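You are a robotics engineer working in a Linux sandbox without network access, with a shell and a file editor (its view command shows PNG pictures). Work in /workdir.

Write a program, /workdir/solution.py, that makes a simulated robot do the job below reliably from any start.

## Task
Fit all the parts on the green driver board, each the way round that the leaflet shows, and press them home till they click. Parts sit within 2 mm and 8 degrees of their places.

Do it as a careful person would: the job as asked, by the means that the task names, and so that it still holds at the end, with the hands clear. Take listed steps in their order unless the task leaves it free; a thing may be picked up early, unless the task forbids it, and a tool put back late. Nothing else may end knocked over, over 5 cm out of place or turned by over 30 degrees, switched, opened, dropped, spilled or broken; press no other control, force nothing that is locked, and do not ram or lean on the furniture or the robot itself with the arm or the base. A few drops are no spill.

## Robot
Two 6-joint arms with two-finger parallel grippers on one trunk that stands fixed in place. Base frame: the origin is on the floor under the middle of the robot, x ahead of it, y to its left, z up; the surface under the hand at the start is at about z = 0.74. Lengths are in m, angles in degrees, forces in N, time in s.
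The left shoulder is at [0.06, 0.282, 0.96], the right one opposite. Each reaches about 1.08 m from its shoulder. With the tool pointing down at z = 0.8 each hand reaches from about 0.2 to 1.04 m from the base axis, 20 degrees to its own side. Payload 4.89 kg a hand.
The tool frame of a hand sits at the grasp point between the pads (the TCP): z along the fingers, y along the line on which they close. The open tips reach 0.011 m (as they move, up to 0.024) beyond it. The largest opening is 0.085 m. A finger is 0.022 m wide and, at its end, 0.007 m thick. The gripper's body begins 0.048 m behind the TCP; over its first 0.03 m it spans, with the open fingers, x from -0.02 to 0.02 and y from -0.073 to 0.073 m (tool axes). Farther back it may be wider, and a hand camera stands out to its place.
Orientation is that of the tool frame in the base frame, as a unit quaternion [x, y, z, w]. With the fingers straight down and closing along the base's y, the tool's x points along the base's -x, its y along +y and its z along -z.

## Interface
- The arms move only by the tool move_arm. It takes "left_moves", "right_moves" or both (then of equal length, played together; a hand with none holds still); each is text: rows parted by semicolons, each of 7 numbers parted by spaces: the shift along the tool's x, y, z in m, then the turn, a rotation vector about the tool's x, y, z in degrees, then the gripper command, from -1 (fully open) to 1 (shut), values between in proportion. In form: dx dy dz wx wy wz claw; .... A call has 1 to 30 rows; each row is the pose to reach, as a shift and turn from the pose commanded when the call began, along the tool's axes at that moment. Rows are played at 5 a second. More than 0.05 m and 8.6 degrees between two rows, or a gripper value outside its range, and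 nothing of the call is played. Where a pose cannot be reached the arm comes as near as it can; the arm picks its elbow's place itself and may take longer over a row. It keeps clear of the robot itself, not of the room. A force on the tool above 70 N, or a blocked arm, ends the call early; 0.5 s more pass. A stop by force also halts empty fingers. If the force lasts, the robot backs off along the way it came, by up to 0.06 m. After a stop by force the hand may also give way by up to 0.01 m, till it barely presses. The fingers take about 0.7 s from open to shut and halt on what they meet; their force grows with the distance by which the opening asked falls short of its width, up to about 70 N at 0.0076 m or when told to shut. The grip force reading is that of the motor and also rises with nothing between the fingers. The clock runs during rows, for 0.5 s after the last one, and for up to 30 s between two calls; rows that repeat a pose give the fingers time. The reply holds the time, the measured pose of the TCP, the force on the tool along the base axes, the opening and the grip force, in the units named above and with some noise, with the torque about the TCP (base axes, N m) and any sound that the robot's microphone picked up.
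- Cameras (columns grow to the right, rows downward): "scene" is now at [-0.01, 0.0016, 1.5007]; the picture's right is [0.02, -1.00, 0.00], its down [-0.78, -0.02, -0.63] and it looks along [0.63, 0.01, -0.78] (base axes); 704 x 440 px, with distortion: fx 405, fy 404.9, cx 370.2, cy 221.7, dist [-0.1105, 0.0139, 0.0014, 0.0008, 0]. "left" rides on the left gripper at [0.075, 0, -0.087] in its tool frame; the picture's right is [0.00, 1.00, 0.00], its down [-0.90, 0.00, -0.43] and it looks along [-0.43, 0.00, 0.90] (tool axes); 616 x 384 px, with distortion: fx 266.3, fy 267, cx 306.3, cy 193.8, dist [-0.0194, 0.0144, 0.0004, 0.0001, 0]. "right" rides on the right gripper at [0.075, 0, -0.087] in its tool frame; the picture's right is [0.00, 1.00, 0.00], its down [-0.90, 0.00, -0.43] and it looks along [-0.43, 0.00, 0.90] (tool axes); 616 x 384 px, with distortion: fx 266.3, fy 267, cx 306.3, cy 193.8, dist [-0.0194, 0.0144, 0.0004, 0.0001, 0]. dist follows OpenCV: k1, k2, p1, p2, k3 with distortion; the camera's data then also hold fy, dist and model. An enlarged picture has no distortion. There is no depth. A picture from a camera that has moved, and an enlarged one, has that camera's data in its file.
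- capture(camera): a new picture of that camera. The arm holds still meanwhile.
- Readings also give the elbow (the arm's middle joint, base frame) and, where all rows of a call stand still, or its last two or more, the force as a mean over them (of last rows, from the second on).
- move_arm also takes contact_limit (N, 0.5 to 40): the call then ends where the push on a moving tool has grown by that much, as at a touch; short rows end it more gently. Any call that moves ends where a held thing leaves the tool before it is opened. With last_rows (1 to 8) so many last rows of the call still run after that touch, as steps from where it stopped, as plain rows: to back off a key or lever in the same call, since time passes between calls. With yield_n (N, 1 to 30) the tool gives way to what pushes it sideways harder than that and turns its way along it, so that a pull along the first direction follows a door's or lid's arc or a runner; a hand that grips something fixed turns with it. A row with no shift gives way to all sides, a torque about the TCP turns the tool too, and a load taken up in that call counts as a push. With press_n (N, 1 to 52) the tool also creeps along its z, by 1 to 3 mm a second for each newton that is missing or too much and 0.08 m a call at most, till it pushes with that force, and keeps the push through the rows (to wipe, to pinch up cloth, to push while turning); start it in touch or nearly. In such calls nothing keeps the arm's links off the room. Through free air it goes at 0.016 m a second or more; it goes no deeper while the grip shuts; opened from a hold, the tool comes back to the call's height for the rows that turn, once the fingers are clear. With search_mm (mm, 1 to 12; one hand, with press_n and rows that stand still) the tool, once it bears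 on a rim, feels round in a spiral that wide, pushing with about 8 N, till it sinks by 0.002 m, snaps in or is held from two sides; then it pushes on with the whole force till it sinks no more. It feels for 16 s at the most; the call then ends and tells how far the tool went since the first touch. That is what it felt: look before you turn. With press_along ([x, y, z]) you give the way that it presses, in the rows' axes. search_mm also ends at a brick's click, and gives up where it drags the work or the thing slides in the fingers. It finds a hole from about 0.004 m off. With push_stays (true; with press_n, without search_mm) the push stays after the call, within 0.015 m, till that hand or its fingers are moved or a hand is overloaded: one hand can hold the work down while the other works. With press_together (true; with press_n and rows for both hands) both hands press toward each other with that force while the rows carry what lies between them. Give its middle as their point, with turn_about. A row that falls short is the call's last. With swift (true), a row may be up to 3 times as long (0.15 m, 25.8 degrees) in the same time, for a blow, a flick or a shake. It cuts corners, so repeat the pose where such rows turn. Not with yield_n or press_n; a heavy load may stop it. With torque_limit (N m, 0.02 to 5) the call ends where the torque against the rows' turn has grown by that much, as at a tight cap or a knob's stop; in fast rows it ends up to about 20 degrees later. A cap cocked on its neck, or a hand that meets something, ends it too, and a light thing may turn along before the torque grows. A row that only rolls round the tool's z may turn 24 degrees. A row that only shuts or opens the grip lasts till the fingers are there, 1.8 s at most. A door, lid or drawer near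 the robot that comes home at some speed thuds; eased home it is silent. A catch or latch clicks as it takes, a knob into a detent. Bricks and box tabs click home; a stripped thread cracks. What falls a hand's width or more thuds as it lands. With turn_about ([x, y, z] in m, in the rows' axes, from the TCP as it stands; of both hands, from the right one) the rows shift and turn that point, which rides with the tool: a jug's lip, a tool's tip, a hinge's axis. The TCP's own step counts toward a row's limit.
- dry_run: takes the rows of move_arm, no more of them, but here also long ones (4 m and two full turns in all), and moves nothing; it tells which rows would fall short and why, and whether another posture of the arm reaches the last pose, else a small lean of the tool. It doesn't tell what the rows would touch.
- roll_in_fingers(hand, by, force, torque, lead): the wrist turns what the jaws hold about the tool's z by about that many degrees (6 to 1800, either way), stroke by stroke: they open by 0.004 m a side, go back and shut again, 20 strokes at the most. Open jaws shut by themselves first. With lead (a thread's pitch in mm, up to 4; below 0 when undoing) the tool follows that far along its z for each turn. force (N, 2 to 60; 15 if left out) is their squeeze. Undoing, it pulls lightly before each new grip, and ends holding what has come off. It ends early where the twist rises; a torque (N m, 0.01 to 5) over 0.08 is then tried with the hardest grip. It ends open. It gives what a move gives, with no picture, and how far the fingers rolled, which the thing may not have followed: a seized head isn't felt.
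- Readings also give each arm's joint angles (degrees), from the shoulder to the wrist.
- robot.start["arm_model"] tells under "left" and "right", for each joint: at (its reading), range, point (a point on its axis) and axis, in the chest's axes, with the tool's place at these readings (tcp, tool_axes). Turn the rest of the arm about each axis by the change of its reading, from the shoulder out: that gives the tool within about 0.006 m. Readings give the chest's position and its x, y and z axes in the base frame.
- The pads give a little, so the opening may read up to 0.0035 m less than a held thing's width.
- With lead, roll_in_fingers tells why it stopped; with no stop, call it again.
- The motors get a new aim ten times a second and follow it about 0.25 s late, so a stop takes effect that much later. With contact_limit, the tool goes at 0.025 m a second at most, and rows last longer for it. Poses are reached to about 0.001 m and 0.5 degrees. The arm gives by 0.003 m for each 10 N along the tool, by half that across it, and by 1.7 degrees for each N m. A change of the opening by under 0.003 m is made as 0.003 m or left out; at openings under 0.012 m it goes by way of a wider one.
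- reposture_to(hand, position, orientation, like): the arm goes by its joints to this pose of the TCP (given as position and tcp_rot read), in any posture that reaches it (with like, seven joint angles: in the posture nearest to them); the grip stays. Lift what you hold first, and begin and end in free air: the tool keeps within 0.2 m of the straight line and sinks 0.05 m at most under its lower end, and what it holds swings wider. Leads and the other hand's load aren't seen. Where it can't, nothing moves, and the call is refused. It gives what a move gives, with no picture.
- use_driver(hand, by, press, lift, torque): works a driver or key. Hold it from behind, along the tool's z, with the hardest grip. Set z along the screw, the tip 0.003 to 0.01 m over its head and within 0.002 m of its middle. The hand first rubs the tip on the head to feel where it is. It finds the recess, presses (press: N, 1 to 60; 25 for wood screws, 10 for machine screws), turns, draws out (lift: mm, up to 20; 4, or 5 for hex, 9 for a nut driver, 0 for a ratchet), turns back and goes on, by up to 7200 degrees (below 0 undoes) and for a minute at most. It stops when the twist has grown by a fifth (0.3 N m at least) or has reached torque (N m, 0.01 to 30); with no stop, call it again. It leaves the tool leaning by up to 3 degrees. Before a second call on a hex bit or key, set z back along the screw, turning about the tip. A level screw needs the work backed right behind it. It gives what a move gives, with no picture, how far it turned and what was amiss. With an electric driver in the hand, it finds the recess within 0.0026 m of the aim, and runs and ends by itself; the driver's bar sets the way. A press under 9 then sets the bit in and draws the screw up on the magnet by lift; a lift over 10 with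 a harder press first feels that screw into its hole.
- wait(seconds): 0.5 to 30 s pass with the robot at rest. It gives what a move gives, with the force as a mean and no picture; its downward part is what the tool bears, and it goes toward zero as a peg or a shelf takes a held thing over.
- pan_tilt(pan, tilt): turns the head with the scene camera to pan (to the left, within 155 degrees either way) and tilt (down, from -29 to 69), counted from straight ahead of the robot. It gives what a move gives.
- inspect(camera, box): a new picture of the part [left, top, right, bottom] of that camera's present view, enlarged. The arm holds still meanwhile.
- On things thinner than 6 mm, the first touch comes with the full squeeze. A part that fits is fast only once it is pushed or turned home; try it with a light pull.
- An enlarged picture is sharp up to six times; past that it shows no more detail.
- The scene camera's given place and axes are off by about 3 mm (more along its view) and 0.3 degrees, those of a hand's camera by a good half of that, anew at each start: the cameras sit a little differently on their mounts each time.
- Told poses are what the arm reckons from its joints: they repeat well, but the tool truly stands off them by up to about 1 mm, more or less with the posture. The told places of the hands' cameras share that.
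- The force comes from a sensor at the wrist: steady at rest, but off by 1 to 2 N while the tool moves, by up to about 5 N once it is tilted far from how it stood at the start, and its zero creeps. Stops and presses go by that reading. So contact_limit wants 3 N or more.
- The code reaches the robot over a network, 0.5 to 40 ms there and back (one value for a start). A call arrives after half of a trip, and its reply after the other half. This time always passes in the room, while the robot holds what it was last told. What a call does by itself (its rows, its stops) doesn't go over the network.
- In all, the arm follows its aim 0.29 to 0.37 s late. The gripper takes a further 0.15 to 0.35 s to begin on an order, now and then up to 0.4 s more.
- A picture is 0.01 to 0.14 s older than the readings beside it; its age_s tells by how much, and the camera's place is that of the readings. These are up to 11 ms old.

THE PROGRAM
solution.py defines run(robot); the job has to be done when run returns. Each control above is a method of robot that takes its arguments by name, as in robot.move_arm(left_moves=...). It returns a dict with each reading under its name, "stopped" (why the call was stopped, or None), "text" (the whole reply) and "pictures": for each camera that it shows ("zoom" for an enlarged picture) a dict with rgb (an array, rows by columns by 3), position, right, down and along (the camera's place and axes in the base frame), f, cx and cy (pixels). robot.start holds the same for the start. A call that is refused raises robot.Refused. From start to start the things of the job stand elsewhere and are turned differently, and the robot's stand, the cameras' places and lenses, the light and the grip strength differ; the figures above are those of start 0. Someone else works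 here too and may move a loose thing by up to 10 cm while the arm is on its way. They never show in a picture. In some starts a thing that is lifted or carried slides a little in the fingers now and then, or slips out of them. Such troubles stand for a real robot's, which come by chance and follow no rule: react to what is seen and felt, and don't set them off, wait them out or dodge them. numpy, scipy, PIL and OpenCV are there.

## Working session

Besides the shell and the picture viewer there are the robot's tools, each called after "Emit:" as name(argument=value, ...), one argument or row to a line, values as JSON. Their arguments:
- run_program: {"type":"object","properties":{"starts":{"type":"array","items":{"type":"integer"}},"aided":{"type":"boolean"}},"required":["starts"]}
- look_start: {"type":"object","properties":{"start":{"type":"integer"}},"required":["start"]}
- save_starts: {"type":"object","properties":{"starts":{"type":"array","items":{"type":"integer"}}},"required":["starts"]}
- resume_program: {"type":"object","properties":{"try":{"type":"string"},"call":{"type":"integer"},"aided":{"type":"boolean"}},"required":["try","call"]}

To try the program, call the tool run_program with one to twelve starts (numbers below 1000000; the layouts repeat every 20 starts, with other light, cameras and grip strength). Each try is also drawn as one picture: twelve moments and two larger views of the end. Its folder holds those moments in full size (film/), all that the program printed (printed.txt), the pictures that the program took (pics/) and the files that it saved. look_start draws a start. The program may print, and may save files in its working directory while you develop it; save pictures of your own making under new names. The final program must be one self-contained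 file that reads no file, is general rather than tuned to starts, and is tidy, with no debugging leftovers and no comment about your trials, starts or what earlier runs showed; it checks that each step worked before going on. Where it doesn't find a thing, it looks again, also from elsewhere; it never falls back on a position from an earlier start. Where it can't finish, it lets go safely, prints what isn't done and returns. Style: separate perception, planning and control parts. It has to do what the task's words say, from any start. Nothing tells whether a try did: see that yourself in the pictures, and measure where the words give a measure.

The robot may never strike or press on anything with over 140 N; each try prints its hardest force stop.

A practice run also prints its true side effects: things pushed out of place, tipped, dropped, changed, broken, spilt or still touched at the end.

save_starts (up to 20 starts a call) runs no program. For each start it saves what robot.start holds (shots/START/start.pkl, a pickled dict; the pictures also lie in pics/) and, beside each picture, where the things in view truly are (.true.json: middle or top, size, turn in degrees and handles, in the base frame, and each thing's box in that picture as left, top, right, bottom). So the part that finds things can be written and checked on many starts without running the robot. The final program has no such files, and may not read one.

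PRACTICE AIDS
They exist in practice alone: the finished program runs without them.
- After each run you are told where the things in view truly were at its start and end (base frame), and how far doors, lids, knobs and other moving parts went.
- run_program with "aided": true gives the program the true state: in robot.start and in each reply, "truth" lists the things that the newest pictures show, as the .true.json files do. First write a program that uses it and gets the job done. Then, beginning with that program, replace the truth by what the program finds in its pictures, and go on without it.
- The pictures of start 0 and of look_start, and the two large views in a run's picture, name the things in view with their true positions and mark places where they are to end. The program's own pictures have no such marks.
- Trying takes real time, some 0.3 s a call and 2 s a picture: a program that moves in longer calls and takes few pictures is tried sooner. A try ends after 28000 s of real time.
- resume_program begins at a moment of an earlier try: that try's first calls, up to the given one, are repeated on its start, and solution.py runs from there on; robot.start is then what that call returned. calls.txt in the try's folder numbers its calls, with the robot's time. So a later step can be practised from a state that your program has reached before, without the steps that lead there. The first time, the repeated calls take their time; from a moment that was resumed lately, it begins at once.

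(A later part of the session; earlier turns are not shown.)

View /workdir/tmp/a.png

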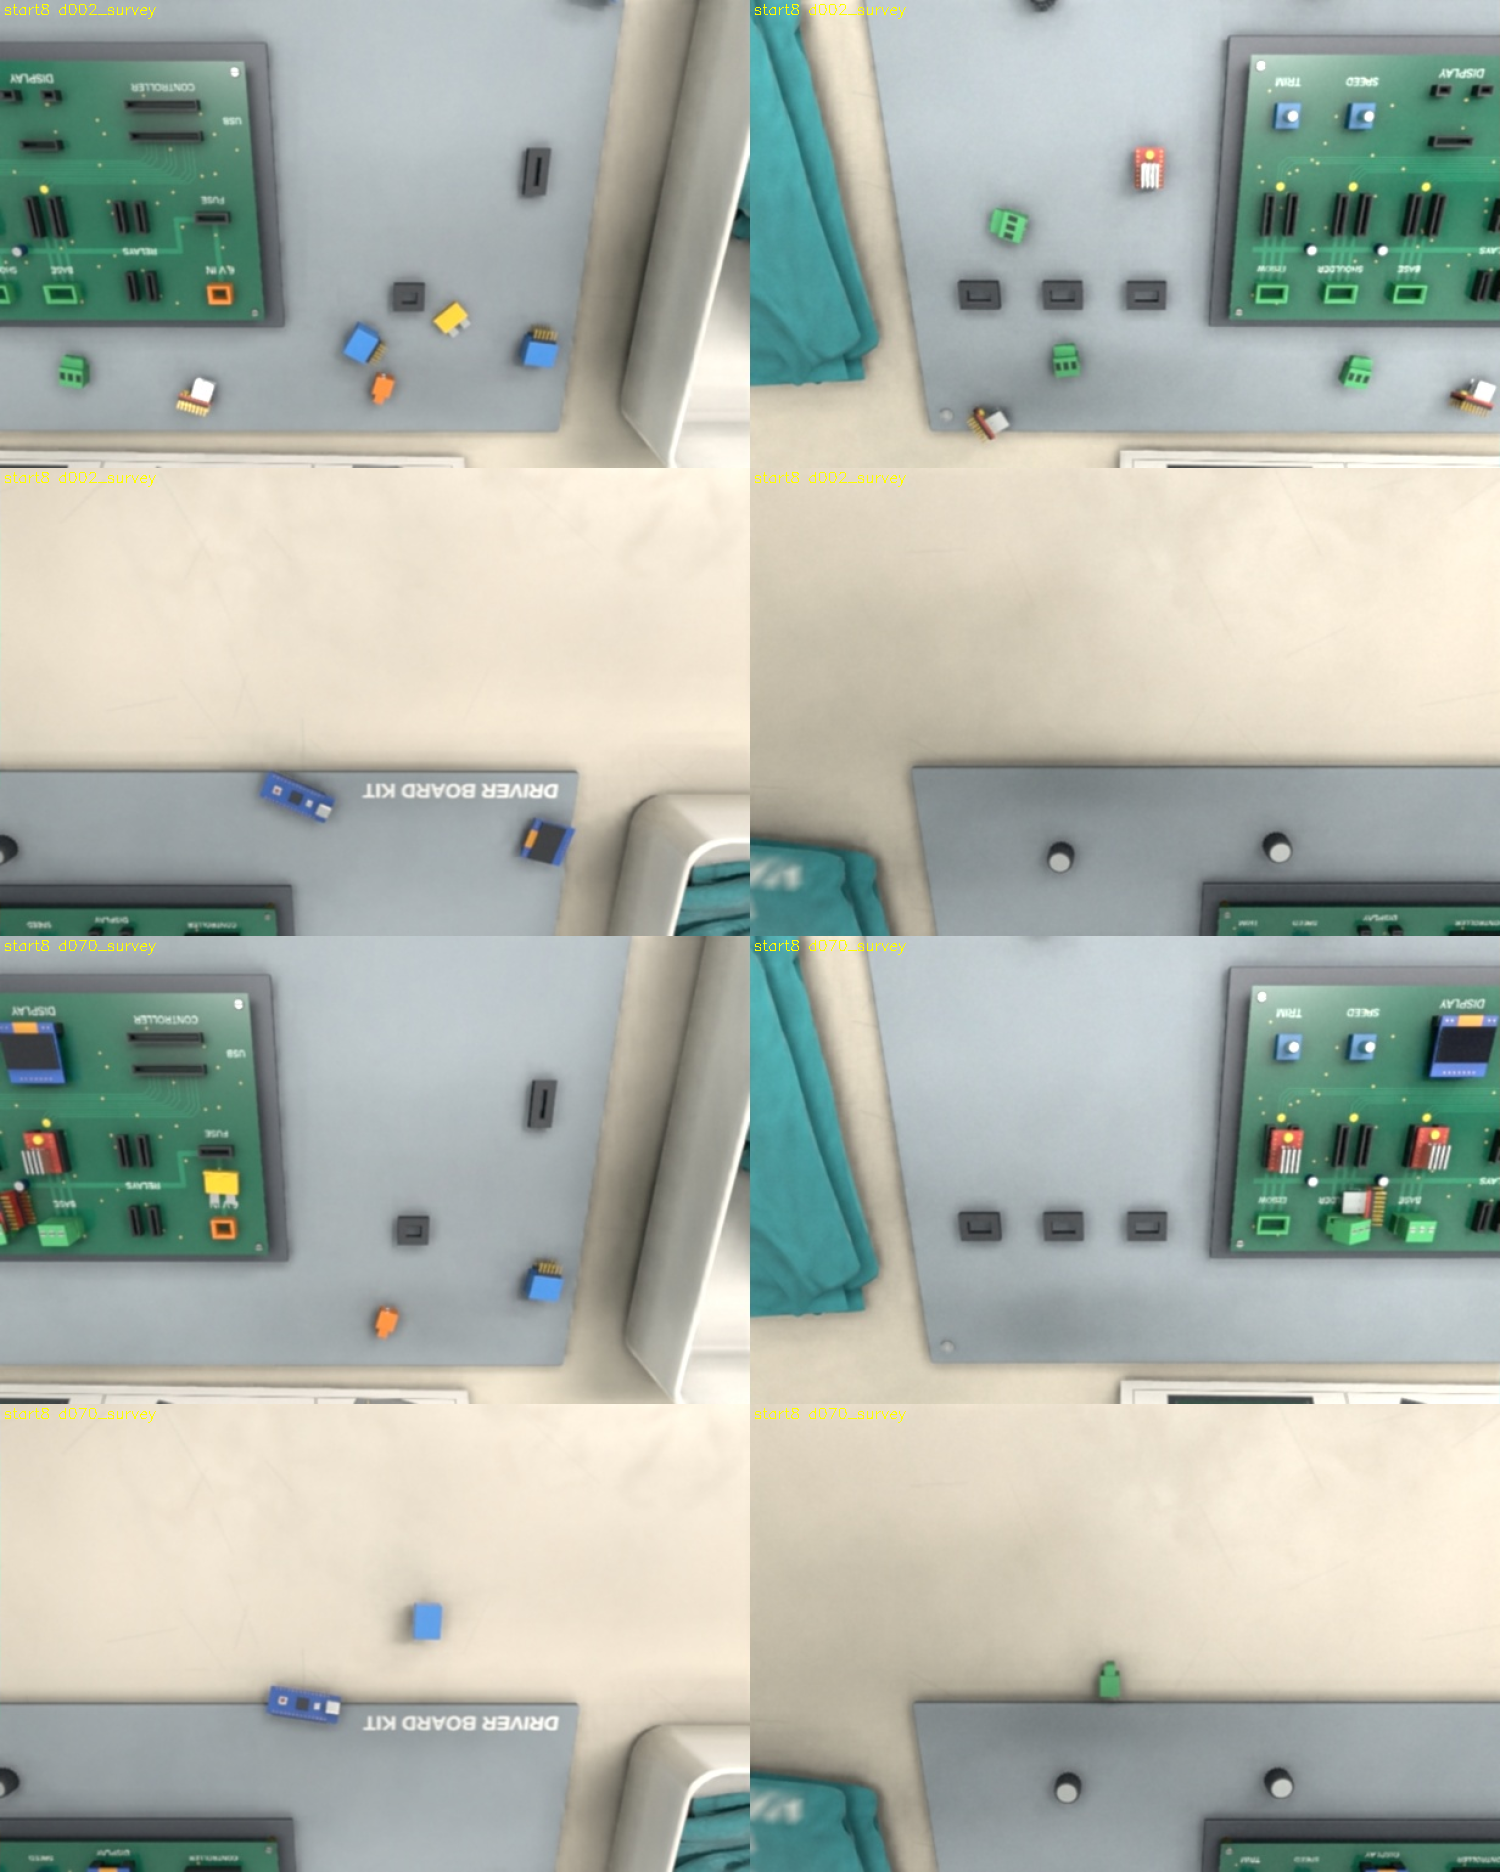

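```bash
cd /workdir; wc -l src/*.py; cat src/a_geometry.py src/b_shapes.py src/c_models.py
```

```text
   93 src/a_geometry.py
   62 src/b_shapes.py
  161 src/c_models.py
  337 src/d_vision.py
  214 src/e_scene.py
  309 src/f_planning.py
   86 src/g_control.py
  248 src/h_job.py
 1510 total
"""Fit all the parts on the driver board, in the leaflet's order, and press each home.

Lengths are in mm and angles in degrees; only the Arm class talks metres to the robot.
A pose is a 4 x 4 matrix.  The board's frame has x to the right and y away as the leaflet
shows it, and z up from the table.  A part's frame is parallel to it when the part is fitted,
with z = 0 at the tips of its pins.
"""
import itertools
from dataclasses import dataclass, field
from functools import cache, cached_property

import cv2
import numpy as np
from scipy.linalg import block_diag
from scipy.spatial.transform import Rotation

cv2.setNumThreads(1)


# ======================================================================================
# Geometry
# ======================================================================================

X, Y, Z = np.eye(3)


def turn(axis, degrees):
    """Pose that turns about an axis through the origin."""
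    pose = np.eye(4)
    pose[:3, :3] = cv2.Rodrigues(unit(axis) * np.radians(degrees))[0]
    return pose


def shift(*offset):
    pose = np.eye(4)
    pose[:3, 3] = np.hstack(offset)
    return pose


def frame(x_axis, y_axis, z_axis, origin=(0, 0, 0)):
    pose = np.eye(4)
    pose[:3] = np.column_stack([x_axis, y_axis, z_axis, origin])
    return pose


def inverse(pose):
    back = np.eye(4)
    back[:3, :3] = pose[:3, :3].T
    back[:3, 3] = -pose[:3, :3].T @ pose[:3, 3]
    return back


def apply(pose, points):
    return np.asarray(points, float) @ pose[:3, :3].T + pose[:3, 3]


def unit(vector):
    vector = np.asarray(vector, float)
    return vector / max(np.linalg.norm(vector), 1e-12)


def angle_between(a, b):
    return float(np.degrees(np.arccos(np.clip(unit(a) @ unit(b), -1, 1))))


def turn_between(a, b):
    """Rotation vector that takes pose a to pose b, in a's axes."""
    return Rotation.from_matrix(a[:3, :3].T @ b[:3, :3]).as_rotvec(degrees=True)


def align(a, b):
    """The smallest turn that takes direction a to direction b."""
    axis = np.cross(a, b)
    if np.linalg.norm(axis) < 1e-9:
        axis = np.cross(a, X if abs(unit(a)[0]) < 0.9 else Y)
    return turn(axis, angle_between(a, b))


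def about(point, pose):
    """The same turn, made about a point."""
    return shift(point) @ pose @ shift(-np.asarray(point, float))


def blend(a, b, share):
    """The pose that share of the way from a to b."""
    vector = turn_between(a, b)
    pose = a @ turn(vector, np.linalg.norm(vector) * share)
    pose[:3, 3] = a[:3, 3] + (b[:3, 3] - a[:3, 3]) * share
    return pose


def ramp(value, low, high):
    return np.clip((value - low) / (high - low), 0, 1)


# ======================================================================================
# Shapes: the parts, the board and the fingers as unions of convex solids
# ======================================================================================

PALE, DARK, BLUE, RED, GREEN, ORANGE, YELLOW, LACQUER = range(8)
CORNERS = np.array(list(itertools.product((-0.5, 0.5), repeat=3)))


@dataclass
class Solid:
    points: np.ndarray
    colour: int
    rounding: float = 0.0

    @property
    def bounds(self):
        return np.array([self.points.min(0) - self.rounding, self.points.max(0) + self.rounding])


def block(colour, x, y, width, depth, bottom, top, rounding=0.0):
    size = np.array([width, depth, top - bottom]) - 2 * rounding
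    return Solid(CORNERS * size + (x, y, (bottom + top) / 2), colour, rounding)


def disc(colour, x, y, diameter, bottom, top, rounding=0.0):
    angles = np.linspace(0, 2 * np.pi, 20, endpoint=False)
    radius = diameter / 2 - rounding
    return Solid(np.array([(x + radius * np.cos(a), y + radius * np.sin(a), z)
                           for z in (bottom + rounding, top - rounding) for a in angles]), colour, rounding)


def header(x, y, count, along):
    """A row of pins under its black strip."""
    pins = [np.array([x, y, 0]) + along * 2.54 * (i - (count - 1) / 2) for i in range(count)]
    width, depth, _ = 2.5 + along * (2.54 * count - 2.5)
    return [block(DARK, x, y, width, depth, 6, 8.5)] + [block(YELLOW, *p[:2], 0.64, 0.64, 0, 6) for p in pins]


class Shape:
    """Solids that move together."""

    def __init__(self, solids):
        self.solids = solids
        self.points = np.vstack([s.points for s in solids])
        self.starts = np.cumsum([0] + [len(s.points) for s in solids])
        self.boxes = np.array([s.bounds for s in solids])
        self.colours = np.array([s.colour for s in solids])
        self.roundings = np.array([s.rounding for s in solids])
        self.slender = np.sort(self.boxes[:, 1] - self.boxes[:, 0])[:, 1] < 1.2
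        self.low, self.high = self.boxes[:, 0].min(0), self.boxes[:, 1].max(0)
        self.middle = (self.low + self.high) / 2
        self.radius = np.linalg.norm(self.high - self.low) / 2
        # Two solids are drawn in the order that the plane between them gives.
        gaps = self.boxes[None, :, 0] - self.boxes[:, None, 1]
        apart = np.maximum(gaps, gaps.transpose(1, 0, 2))
        self.split_axis = np.where(apart[..., 2] > -0.01, 2, apart.argmax(2))
        first, second = np.indices(self.split_axis.shape)
        self.split_below = gaps[first, second, self.split_axis] > gaps[second, first, self.split_axis]
        self.split_at = np.where(self.split_below, self.boxes[first, 1, self.split_axis],
                                 self.boxes[second, 1, self.split_axis])


@dataclass
class Hold:
    """A pair of opposite faces that the fingers can close on."""
    heading: float      # direction of closing, from the part's x axis
    width: float
    half_length: float  # the faces' extent across the direction of closing ...
    bottom: float       # ... and along the part's z
    top: float
    middle: tuple = (0, 0)
    lowest: float = -99  # the pads must stay above this z


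@dataclass(eq=False)
class Kind:
    """A sort of part."""
    name: str
    colour: int
    solids: list
    holds: list
    sides: tuple             # the part's axes that can point up while it lies on a side
    ways_round: int = 1      # how many turns about z leave it the same
    spare_lean: tuple = (0,)  # leans from which it settles upright; empty if it cannot stand
    seat_height: float = 30
    press_at: tuple = (0, 0)

    def __post_init__(self):
        self.shape = Shape(self.solids)
        self.symmetries = [turn(Z, 360 * i / self.ways_round) for i in range(self.ways_round)]


def plug(name, colour, ways):
    width = 5 * ways
    places = 5 * (np.arange(ways) - (ways - 1) / 2)
    tongue = np.array([(sx * (width / 2 - 0.9 - inset), sy * (3.05 - inset), z) for sx in (-1, 1) for sy in (-1, 1)
                       for inset, z in ((0.9, 0), (0, 0.9), (0, 6))])
    solids = [block(colour, 0, 0, width, 12, 6, 18.8, 0.5), Solid(tongue, colour),
              *[block(DARK, x, 6.02, 3.3, 0.04, 9, 14.4) for x in places],
              *[disc(PALE, x, -1.5, 3.55, 18.8, 19.05) for x in places]]
    return Kind(name, colour, solids, [Hold(0, width, 6, 6, 18.8), Hold(90, 12, width / 2, 6, 18.8)], (X, -X, Y, -Y))


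CONTROLLER = Kind(
    "controller", BLUE,
    [block(BLUE, -2, 0, 45, 18, 8.5, 10.1, 0.2), *header(0, 7.6, 14, X), *header(0, -7.6, 14, X),
     block(PALE, -20.4, 0, 8.1, 7.6, 10.1, 14.1, 0.5), block(PALE, -10.3, 0, 3.3, 3.3, 10.1, 11),
     block(DARK, -1, 0, 8, 8, 10.1, 11.1), block(PALE, 11.4, 0, 4.5, 4.5, 10.1, 12)],
    [Hold(90, 18, 11, 7, 10.1), Hold(0, 45, 9, 8.5, 10.1, (-2, 0))], (Y + 0.12 * Z, -Y + 0.12 * Z), press_at=(-2, 0))
DRIVER = Kind(
    "driver", RED,
    [block(RED, 0, 0, 16, 20.6, 8.5, 10.1, 0.2), *header(6.35, 0, 8, Y), *header(-6.35, 0, 8, Y),
     block(PALE, 0, 3, 8.8, 12, 10.1, 21.9), disc(YELLOW, 0, -7.1, 4.7, 10.1, 12.1, 0.3)],
    [Hold(0, 8.8, 6, 11, 21.9, (0, 3), 11.6), Hold(90, 20.6, 8, 6, 10.1), Hold(0, 16, 10, 8.5, 10.1)],
    (X - 0.29 * Z, -X - 0.29 * Z), spare_lean=(0, 6, 12), press_at=(0, 3))
DISPLAY = Kind(
    "display", BLUE,
    [block(BLUE, 0, 0, 27.9, 27.9, 8.5, 10.1, 0.2), *header(0, 12, 7, X), *header(10.45, -12, 2, X),
     *header(-10.45, -12, 2, X), block(DARK, 0, -1, 26.6, 16.8, 10.1, 12.1),
     block(ORANGE, 0, -11.7, 12, 4.6, 10.1, 10.4)],
    [Hold(0, 27.9, 11, 7.5, 10.1), Hold(90, 27.9, 11, 7.5, 10.1)], (Y + 0.18 * Z,))
RELAY = Kind(
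    "relay", BLUE, [block(BLUE, 0, 0, 15.6, 19, 8.5, 24, 0.5), *header(5.8, 0, 6, Y), *header(-5.8, 0, 6, Y)],
    [Hold(0, 15.6, 9.5, 8.5, 24), Hold(90, 19, 7.8, 8.5, 24)], (X, Y), ways_round=2)
FUSE = Kind(
    "fuse", YELLOW,
    [block(YELLOW, 0, 0, 18.2, 4.1, 6, 16.5, 0.4), block(YELLOW, 0, 0, 18.8, 5, 16.5, 18.5, 0.4),
     block(PALE, 4.6, 0, 5.2, 0.8, 0, 6), block(PALE, -4.6, 0, 5.2, 0.8, 0, 6)],
    [Hold(0, 18.5, 2.2, 9, 18.5), Hold(90, 5, 9, 12, 18.5)], (Y + 0.05 * Z,), ways_round=2, spare_lean=())
GREEN_PLUG = plug("green plug", GREEN, 3)
ORANGE_PLUG = plug("orange plug", ORANGE, 2)
KNOB = Kind(
    "knob", DARK,
    [disc(DARK, 0, 0, 17.1, 0, 11.6, 0.2), disc(PALE, 0, 0, 12.6, 15, 15.3),
     Solid(np.vstack([disc(DARK, 0, 0, 16.4, 11.6, 12).points, disc(DARK, 0, 0, 14.9, 14.6, 15).points]), DARK)],
    [Hold(heading, 17, 3, 1, 11.6) for heading in (0, 45, 90, 135)], (Y,), ways_round=24, seat_height=37)
KINDS = (CONTROLLER, DRIVER, DISPLAY, RELAY, FUSE, GREEN_PLUG, ORANGE_PLUG, KNOB)


@dataclass(eq=False)
class Seat:
    """A place on the board and the kind of part that belongs there."""
    label: str
    kind: Kind
    x: float
    y: float

    @property
    def pose(self):
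        return shift(self.x, self.y, self.kind.seat_height)


# The leaflet's steps, in its order.
SEATS = (Seat("CONTROLLER", CONTROLLER, -66, -42),
         Seat("BASE", DRIVER, 8, 8), Seat("SHOULDER", DRIVER, 48, 8), Seat("ELBOW", DRIVER, 88, 8),
         Seat("DISPLAY", DISPLAY, 2, -42), Seat("RELAYS, far", RELAY, -40, 48), Seat("RELAYS, near", RELAY, -40, 8),
         Seat("FUSE", FUSE, -86, 8),
         Seat("BASE", GREEN_PLUG, 8, 52), Seat("SHOULDER", GREEN_PLUG, 48, 52), Seat("ELBOW", GREEN_PLUG, 88, 52),
         Seat("6 V IN", ORANGE_PLUG, -86, 52), Seat("SPEED", KNOB, 52, -42), Seat("TRIM", KNOB, 90, -42))

TABLE_HEIGHT = 740
MAT_TOP, PRINT_TOP, SOCKET_TOP = 8, 28, 36


def socket_solids(seat):
    """What stands on the board to take a part."""
    kind, x, y = seat.kind, seat.x, seat.y
    if kind is KNOB:
        return [block(BLUE, x, y, 12, 12, PRINT_TOP, SOCKET_TOP, 0.3), disc(PALE, x, y, 5.95, SOCKET_TOP, 43.8),
                disc(PALE, x, y, 4.5, 43.8, 45.3)]
    single = {FUSE: (DARK, 18.8, 5.9), GREEN_PLUG: (GREEN, 17.8, 10.6), ORANGE_PLUG: (ORANGE, 12.8, 10.6)}
    if kind in single:
        return [block(single[kind][0], x, y, *single[kind][1:], PRINT_TOP, SOCKET_TOP)]
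    strips = [solid.bounds for solid in kind.solids if solid.colour == DARK and solid.bounds[0, 2] == 6]
    marks = [disc(YELLOW, x, y - 14.5, 4.3, PRINT_TOP, PRINT_TOP + 0.05)] if kind is DRIVER else []
    return marks + [block(DARK, *((low + high) / 2)[:2] + (x, y), *(high - low)[:2] + 2.3, PRINT_TOP, SOCKET_TOP)
                    for low, high in strips]


BOARD_SOLIDS = [block(LACQUER, 0, 0, 220, 140, PRINT_TOP - 1.6, PRINT_TOP),
                *[solid for seat in SEATS for solid in socket_solids(seat)],
                *[disc(DARK, x, 27, 6, PRINT_TOP, 35) for x in (28, 68)],
                *[disc(PALE, x, 27, 5, 35, 35.1) for x in (28, 68)],
                *[disc(PALE, x, y, 4.1, PRINT_TOP, 29.5) for x in (-105, 105) for y in (-65, 65)]]
BASE_PLATE = block(DARK, 0, 0, 240, 160, MAT_TOP, 14)
MAT = block(PALE, 0, 0, 620, 320, 0, MAT_TOP)
STANDS = [block(DARK, x, y, width, depth, MAT_TOP, 15) for x, y, width, depth in (
    (160, 55, 24, 16.6), (210, 55, 24, 16.6), (260, 55, 24, 16.6), (-200, 55, 19, 16.6), (-272, -15, 12, 25.2))]
# Room that is left to whatever stands beside and behind the mat, and to the wall on the right.
WALL = 665
KEEP_OUT = [block(PALE, -500, 5, 302, 310, 0, 84), block(PALE, -520, 5, 270, 280, 0, 135),
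            block(PALE, 490, 5, 316, 260, 0, 48), block(PALE, WALL + 150, 0, 300, 1500, 0, 1000),
            *[block(PALE, 0, y + 100, 600, 200, 0, (y - 160) * 1.37) for y in range(170, 370, 10)]]


def tip_reach(gap):
    """How far the fingertips stand beyond the TCP at an opening."""
    return float(np.interp(gap, (0, 9, 17, 25, 34, 42.5, 53, 64, 75, 85),
                           (24.2, 24.5, 24.4, 24, 23.1, 22.2, 20.3, 17.8, 14.6, 11)))


def pad_solids(gap):
    """The two finger pads as the camera sees them, in the tool's frame."""
    tip = tip_reach(gap)
    outline = [(6.1 + 4.75 * np.cos(a), tip - 4.75 + 4.75 * np.sin(a)) for a in np.linspace(0, np.pi / 2, 5)]
    return [Solid(np.array([(sx * x, side * (gap / 2 + y), z) for x, z in outline + [(10.85, tip - 30)]
                            for sx in (-1, 1) for y in (-0.2, 6.35)]), DARK) for side in (-1, 1)]


def finger_solids(gap):
    """Boxes round both pads, the plates behind them and the links that carry them."""
    tip, inner = tip_reach(gap), gap / 2
    spans = ((11, 0, 6.6, 38, 0), (8, 6.6, 13, 40, 7), (14, 0, 25, 62, 38))
    return [block(DARK, 0, side * (inner + (near + far) / 2), 2 * half, far - near, tip - back, tip - front)
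            for half, near, far, back, front in spans for side in (-1, 1)]


# Knuckles, body, flange, side box and camera.
HAND_SOLIDS = [block(DARK, 0, 0, 36, 110, -60, -34), block(DARK, 0, 0, 40, 146, -92, -52),
               block(DARK, 0, 0, 76, 84, -200, -100), block(DARK, -43, 0, 26, 40, -124, -83),
               block(DARK, 69, 0, 62, 34, -130, -85)]
```

```bash
cd /workdir; cat src/d_vision.py
```

```text
# ======================================================================================
# Perception: fitting known shapes to pictures
# ======================================================================================

HUES = {BLUE: (196, 240), RED: (-18, 11), GREEN: (105, 162), ORANGE: (14, 35), YELLOW: (38, 64)}


def colour_maps(rgb):
    """For each colour, how well each pixel matches it (0 to 1)."""
    hue, _, value = cv2.split(cv2.cvtColor(rgb, cv2.COLOR_RGB2HSV))
    saturation = (value - rgb.min(2)) / (value + 8)
    maps = np.zeros((8,) + value.shape, np.float32)
    for colour, (low, high) in HUES.items():
        off = np.abs((hue - (low + high) / 2 + 180) % 360 - 180) - (high - low) / 2
        least = 0.33 if colour in (ORANGE, YELLOW) else 0.22
        maps[colour] = ramp(off, 9, 0) * ramp(saturation, least, least + 0.14)
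    plain = 1 - maps.max(0)
    maps[DARK] = plain * ramp(value / np.percentile(value, 65), 0.7, 0.45)
    maps[PALE] = plain - maps[DARK]
    maps[LACQUER] = maps[GREEN]
    return maps


class Layer:
    """A picture at one resolution, with its pinhole camera."""

    def __init__(self, rgb, camera, f, centre, covers=()):
        self.rgb, self.camera, self.f, self.centre = rgb, camera, f, np.asarray(centre, float)
        self.covers = covers
        self.size = np.array(rgb.shape[1::-1])
        self._reduced = {1: self}

    @cached_property
    def maps(self):
        return colour_maps(self.rgb)

    @cached_property
    def seen(self):
        """The pixels that the hand and what it holds leave free."""
        return ~self.mask(self.covers, 1.5 * self.f / 110 + 1)

    def mask(self, outlines, border):
        """The pixels within a border of any of these convex sets of points."""
        mask = np.zeros(self.size[::-1], np.uint8)
        for points in outlines:
            hull = cv2.convexHull(np.round(self.project(points)).astype(np.int32))
            cv2.fillConvexPoly(mask, hull, 1)
            cv2.polylines(mask, [hull], True, 1, max(1, round(2 * border)))
        return mask > 0

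    def reduced(self, factor):
        if factor not in self._reduced:
            width, height = self.size // factor
            rgb = cv2.resize(self.rgb[:height * factor, :width * factor], (width, height), interpolation=cv2.INTER_AREA)
            self._reduced[factor] = Layer(rgb, self.camera, self.f / factor, (self.centre + 0.5) / factor - 0.5, self.covers)
        return self._reduced[factor]

    def corrected(self, fix):
        """The same picture, with its camera moved in its own axes."""
        layer = Layer(self.rgb, self.camera @ fix, self.f, self.centre, self.covers)
        layer.maps, layer.seen = self.maps, self.seen
        return layer

    def at_grain(self, grain, point):
        """The layer whose pixels are about grain mm wide at a point."""
        return self.reduced(max(1, round(grain / self.grain(point))))

    def grain(self, point):
        return np.linalg.norm(point - self.camera[:3, 3]) / self.f

    def project(self, points):
        local = apply(inverse(self.camera), points)
        return local[..., :2] / np.maximum(local[..., 2:], 1) * self.f + self.centre

    def ray(self, pixel):
        return unit(self.camera[:3, :3] @ np.append((pixel - self.centre) / self.f, 1))

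    def on_level(self, pixel, height):
        ray = self.ray(pixel)
        return self.camera[:3, 3] + ray * (height - self.camera[2, 3]) / ray[2]

    def shows(self, pixels, border=0):
        return np.all((pixels >= border) & (pixels <= self.size - 1 - border), axis=-1)


def draw(shape, pose, layer, size=None, corner=(0, 0)):
    """Picture of which solid shows where (-1 for none), and each solid's outline as point numbers."""
    pixels = (layer.project(apply(pose, shape.points)) - corner).astype(np.float32)
    eye = apply(inverse(pose), layer.camera[:3, 3])
    behind = (eye[shape.split_axis] > shape.split_at) == shape.split_below
    width, height = layer.size if size is None else size
    canvas = np.full((height, width), -1, np.int16)
    fixed = np.round(pixels * 16).astype(np.int32)
    low, high = (bound.reduceat(pixels, shape.starts[:-1]) for bound in (np.minimum, np.maximum))
    shown = np.all((high >= 0) & (low < (width, height)), axis=1)
    overlap = np.all((low[:, None] < high[None]) & (low[None] < high[:, None]), axis=2)
    behind &= overlap & shown
    np.fill_diagonal(behind, False)
    outlines = {}
    scale = 1 / layer.grain(apply(pose, shape.middle))
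    while shown.any():
        covered = behind[shown].sum(0)
        for index in np.flatnonzero(shown & (covered == covered[shown].min())):
            first, last = shape.starts[index:index + 2]
            outline = first + cv2.convexHull(pixels[first:last], returnPoints=False)[:, 0]
            cv2.fillConvexPoly(canvas, fixed[outline], int(index), shift=4)
            border = round(2 * shape.roundings[index] * scale - 1)
            if border > 1:
                cv2.polylines(canvas, [fixed[outline]], True, int(index), border, shift=4)
            outlines[index] = outline
            shown[index] = False
    return canvas, outlines


def sample(image, pixels):
    pixels = pixels.astype(np.float32)
    return cv2.remap(image, pixels[..., 0], pixels[..., 1], cv2.INTER_LINEAR, borderMode=cv2.BORDER_REPLICATE)


@dataclass
class Edges:
    """Points on a shape's visible outlines, and how far along its normal the picture shows each."""
    points: np.ndarray
    normals: np.ndarray
    offsets: np.ndarray
    strengths: np.ndarray
    solids: np.ndarray


def outline_points(shape, pose, layer, fine):
    """Visible outline points: places, pixels, outward normals, their solids and the colours outside."""
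    canvas, outlines = draw(shape, pose, layer)
    sides = [(a, b, index) for index, outline in outlines.items() if fine or not shape.slender[index]
             for a, b in zip(outline, np.roll(outline, -1))]
    if not sides:
        return None
    first, second, solids = np.array(sides).T
    corners = apply(pose, shape.points)
    corner_pixels = layer.project(corners)
    along = corner_pixels[second] - corner_pixels[first]
    lengths = np.linalg.norm(along, axis=1)
    counts = np.round(lengths / np.where(shape.slender[solids], 20, 5 if fine else 2.5) + 0.2).astype(int)
    side = np.repeat(np.arange(len(counts)), counts)
    share = ((np.arange(len(side)) - np.repeat(np.cumsum(counts) - counts, counts) + 0.5) / counts[side])[:, None]
    points = corners[first[side]] * (1 - share) + corners[second[side]] * share
    normals = along[side][:, ::-1] * (1, -1) / lengths[side, None]
    solids = solids[side]
    depths = apply(inverse(layer.camera), points)[:, 2]
    pixels = layer.project(points) + normals * (shape.roundings[solids] * layer.f / depths)[:, None]
    inner, outer = (tuple(np.clip(np.round(pixels + step * normals), 0, layer.size - 1).astype(int).T[::-1])
                    for step in (-1.5, 2))
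    inside, outside = canvas[inner], canvas[outer]
    beyond = np.where(outside < 0, -1, shape.colours[outside])
    keep = layer.shows(pixels, 3) & layer.seen[outer] & (inside == solids) & (beyond != shape.colours[solids])
    return (points[keep], pixels[keep], normals[keep], solids[keep], beyond[keep]) if keep.any() else None


def find_edges(shape, pose, layer, reach, fine):
    """Look along each outline normal, up to reach pixels, for the edge that the shape predicts there."""
    found = outline_points(shape, pose, layer, fine)
    if found is None:
        return None
    points, pixels, normals, solids, beyond = found
    width = 2
    steps = np.arange(-reach - width, reach + width) + 0.5
    lines = pixels[:, None] + steps[None, :, None] * normals[:, None]

    def two_sides(profile):
        sums = np.cumsum(np.insert(profile, 0, 0, axis=1), axis=1) / width
        means = sums[:, width:] - sums[:, :-width]
        return means[:, :-width], means[:, width:]

    inner, outer = two_sides(sample(layer.rgb, lines))
    contrast = np.linalg.norm(inner - outer, axis=2) / ((inner + outer).mean(2) + 20)
    own, other = np.zeros((2,) + lines.shape[:2], np.float32)
    for colour in np.unique(np.append(shape.colours[solids], beyond[beyond >= 0])):
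        profile = sample(layer.maps[colour], lines)
        own[shape.colours[solids] == colour] = profile[shape.colours[solids] == colour]
        other[beyond == colour] = profile[beyond == colour]
    (own_in, own_out), (other_in, other_out) = two_sides(own), two_sides(other)
    fitting = 0.15 + 0.35 * own_in + 0.5 * np.clip(own_in - own_out + other_out - other_in, -1, 1)
    response = np.tanh(2 * contrast) * np.maximum(fitting, 0)
    places = np.arange(-reach, reach + 1)
    best = np.clip((response * np.exp(-0.7 * (places / reach) ** 2)).argmax(1), 1, 2 * reach - 1)
    rows = np.arange(len(best))
    before, peak, after = (contrast[rows, best + i] for i in (-1, 0, 1))
    fraction = np.clip(0.5 * (after - before) / np.maximum(2 * peak - before - after, 1e-6), -1, 1)
    return Edges(points, normals, places[best] + fraction, response[rows, best], solids)


def edge_slopes(edges, layer, pivot):
    """How each edge's offset (mm) answers to a shift and to a turn (radians) of the shape about a pivot."""
    local = apply(inverse(layer.camera), edges.points)
    lean = -(edges.normals * local[:, :2]).sum(1) / local[:, 2]
    slopes = np.column_stack([edges.normals, lean]) @ layer.camera[:3, :3].T
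    return np.hstack([slopes, np.cross(edges.points - pivot, slopes)]), edges.offsets * local[:, 2] / layer.f


WIDE_FIT = ((0.7, 7, 4), (0.35, 5, 3), (0.12, 5, 3))
NEAR_FIT = ((0.35, 7, 3), (0.12, 5, 3))


def stiffness_of(slack, axes=np.eye(4)):
    """How a pose resists a step, given how far it may be off along and about some axes."""
    give = np.kron(np.eye(2), axes[:3, :3]) / (np.array(slack) * ([1] * 3 + [np.pi / 180] * 3))
    return give @ give.T


def robust_step(rows, stiffness, moved, grain, reach):
    """The step that takes up the edges' offsets, with little heed to those that disagree."""
    slopes, offsets, weights = (np.concatenate(column) for column in zip(*rows))
    step = np.zeros(len(moved))
    for spread in grain * np.array([reach, reach / 2, 2, 1.5]):
        trust = weights / (1 + ((offsets - slopes @ step) / spread) ** 2) / (6 * grain) ** 2
        step = np.linalg.solve(slopes.T @ (slopes * trust[:, None]) + stiffness,
                               slopes.T @ (offsets * trust) - stiffness @ moved)
    return step


def motion(step, pivot=(0, 0, 0)):
    return shift(step[:3]) @ about(pivot, turn(step[3:], np.degrees(np.linalg.norm(step[3:]))))


def fit_pose(shape, pose, views, stages=WIDE_FIT, slack=(20, 20, 20, 40, 40, 40), axes=np.eye(4), pivot=None):
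    """Move a pose till the shape's outlines lie on the pictures' edges.

    Stages are (pixel size in mm, reach in pixels, rounds).
    """
    local_pivot = shape.middle if pivot is None else apply(inverse(pose), pivot)
    stiffness, moved = stiffness_of(slack, axes), np.zeros(6)
    for grain, reach, rounds in stages:
        for _ in range(rounds):
            centre, rows = apply(pose, local_pivot), []
            for view in views:
                layer = view.at_grain(grain, apply(pose, shape.middle))
                edges = find_edges(shape, pose, layer, reach, fine=grain < 0.3)
                if edges is not None:
                    rows.append((*edge_slopes(edges, layer, centre), edges.strengths))
            if not rows:
                return pose
            step = robust_step(rows, stiffness, moved, grain, reach)
            moved += step
            pose = motion(step, centre) @ pose
    return pose


def fit_camera(bodies, fix, stages):
    """Fit bodies, each (shape, pose, views, slack), along with the camera's true pose in its told one."""
    poses = [pose for _, pose, _, _ in bodies]
    stiffness = block_diag(*[stiffness_of(slack) for *_, slack in bodies], stiffness_of((3, 3, 4, 0.25, 0.25, 0.25)))
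    moved = np.zeros(len(stiffness))
    for grain, reach, rounds in stages:
        for _ in range(rounds):
            rows = []
            for index, (shape, _, views, _) in enumerate(bodies):
                centre = apply(poses[index], shape.middle)
                for view in views:
                    layer = view.at_grain(grain, centre).corrected(fix)
                    edges = find_edges(shape, poses[index], layer, reach, fine=False)
                    if edges is not None:
                        slopes = np.zeros((len(edges.points), len(bodies) + 1, 6))
                        slopes[:, index], offsets = edge_slopes(edges, layer, centre)
                        slopes[:, -1] = -edge_slopes(edges, layer, layer.camera[:3, 3])[0] @ np.kron(
                            np.eye(2), layer.camera[:3, :3])
                        rows.append((slopes.reshape(len(slopes), -1), offsets, edges.strengths))
            step = robust_step(rows, stiffness, moved, grain, reach)
            moved += step
            *steps, camera_step = step.reshape(-1, 6)
            poses = [motion(part, apply(pose, body[0].middle)) @ pose for part, pose, body in zip(steps, poses, bodies)]
            fix = fix @ motion(camera_step)
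    return fix, poses


def colour_gain(layer, colour):
    """What a pixel adds to a fit if the shape puts this colour there."""
    if colour == PALE:
        return (1.1 * layer.maps[PALE] - 1) * layer.seen
    return (2 * layer.maps[colour] - 1) * (0.6 if colour == DARK else 1) * layer.seen


def rate_pose(shape, pose, views):
    """How well the pictures bear a pose out: (evidence to rank poses by, quality from 0 to 1)."""
    centre = apply(pose, shape.middle)
    evidence, quality = 0.0, []
    for view in views:
        layer = view.at_grain(0.2, centre)
        grain = layer.grain(centre)
        canvas, _ = draw(shape, pose, layer)
        edges = find_edges(shape, pose, layer, 4, fine=True)
        if edges is None:
            return -np.inf, 0.0
        colours = np.where((canvas < 0) | ~layer.seen, -1, shape.colours[canvas])
        support = np.exp(-(edges.offsets * grain / max(0.3, 1.3 * grain)) ** 2) * ramp(edges.strengths, 0.03, 0.15)
        evidence += grain ** 2 * sum(colour_gain(layer, c)[colours == c].sum() for c in np.unique(shape.colours))
        evidence += 5 * grain * (support - 0.4).sum()
        match = sum(layer.maps[c][colours == c].sum() for c in np.unique(shape.colours)) / (colours >= 0).sum()
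        quality.append(support.mean() * ramp(match, 0.2, 0.6))
    return evidence / len(views), float(np.mean(quality))


def meeting_point(origins, rays):
    """The point nearest to some rays, and its distance from them."""
    flats = [np.eye(3) - np.outer(ray, ray) for ray in rays]
    point = np.linalg.solve(sum(flats), sum(flat @ origin for flat, origin in zip(flats, origins)))
    return point, max(np.linalg.norm(flat @ (point - origin)) for flat, origin in zip(flats, origins))


def match_attitudes(shape, attitudes, views, guess, reach, grain=0.65):
    """Slide the shape's picture, in each attitude, to where it fits best: [(score, pose)], best first."""
    colours = np.unique(shape.colours)
    windows = []
    for view in views:
        layer = view.at_grain(grain, guess)
        half, play = (int(np.ceil(length / layer.grain(guess))) for length in (shape.radius + 1, reach))
        pixel = layer.project(guess)
        corner = np.round(pixel).astype(int) - half
        move = np.float32([[1, 0, play - corner[0]], [0, 1, play - corner[1]]])
        gains = cv2.warpAffine(np.dstack([colour_gain(layer, c) for c in colours]), move, (2 * (half + play) + 1,) * 2)
        windows.append((layer, pixel, corner, half, play, gains))
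    matches = []
    for attitude in attitudes:
        pose = shift(guess) @ attitude @ shift(-shape.middle)
        score, rays = 0.0, []
        for layer, pixel, corner, half, play, gains in windows:
            canvas, _ = draw(shape, pose, layer, (2 * half + 1,) * 2, corner)
            stencil = (np.where(canvas < 0, -1, shape.colours[canvas])[..., None] == colours).astype(np.float32)
            _, best, _, place = cv2.minMaxLoc(cv2.matchTemplate(gains, stencil, cv2.TM_CCORR))
            score += best * layer.grain(guess) ** 2 / len(views)
            rays.append(layer.ray(pixel + np.array(place) - play))
        if len(views) > 1:
            middle, miss = meeting_point([view.camera[:3, 3] for view in views], rays)
        else:
            middle, miss = views[0].on_level(views[0].project(views[0].camera[:3, 3] + 100 * rays[0]), guess[2]), 0
        matches.append((score - 8 * miss, shift(middle - guess) @ pose))
    return sorted(matches, key=lambda match: -match[0])
```

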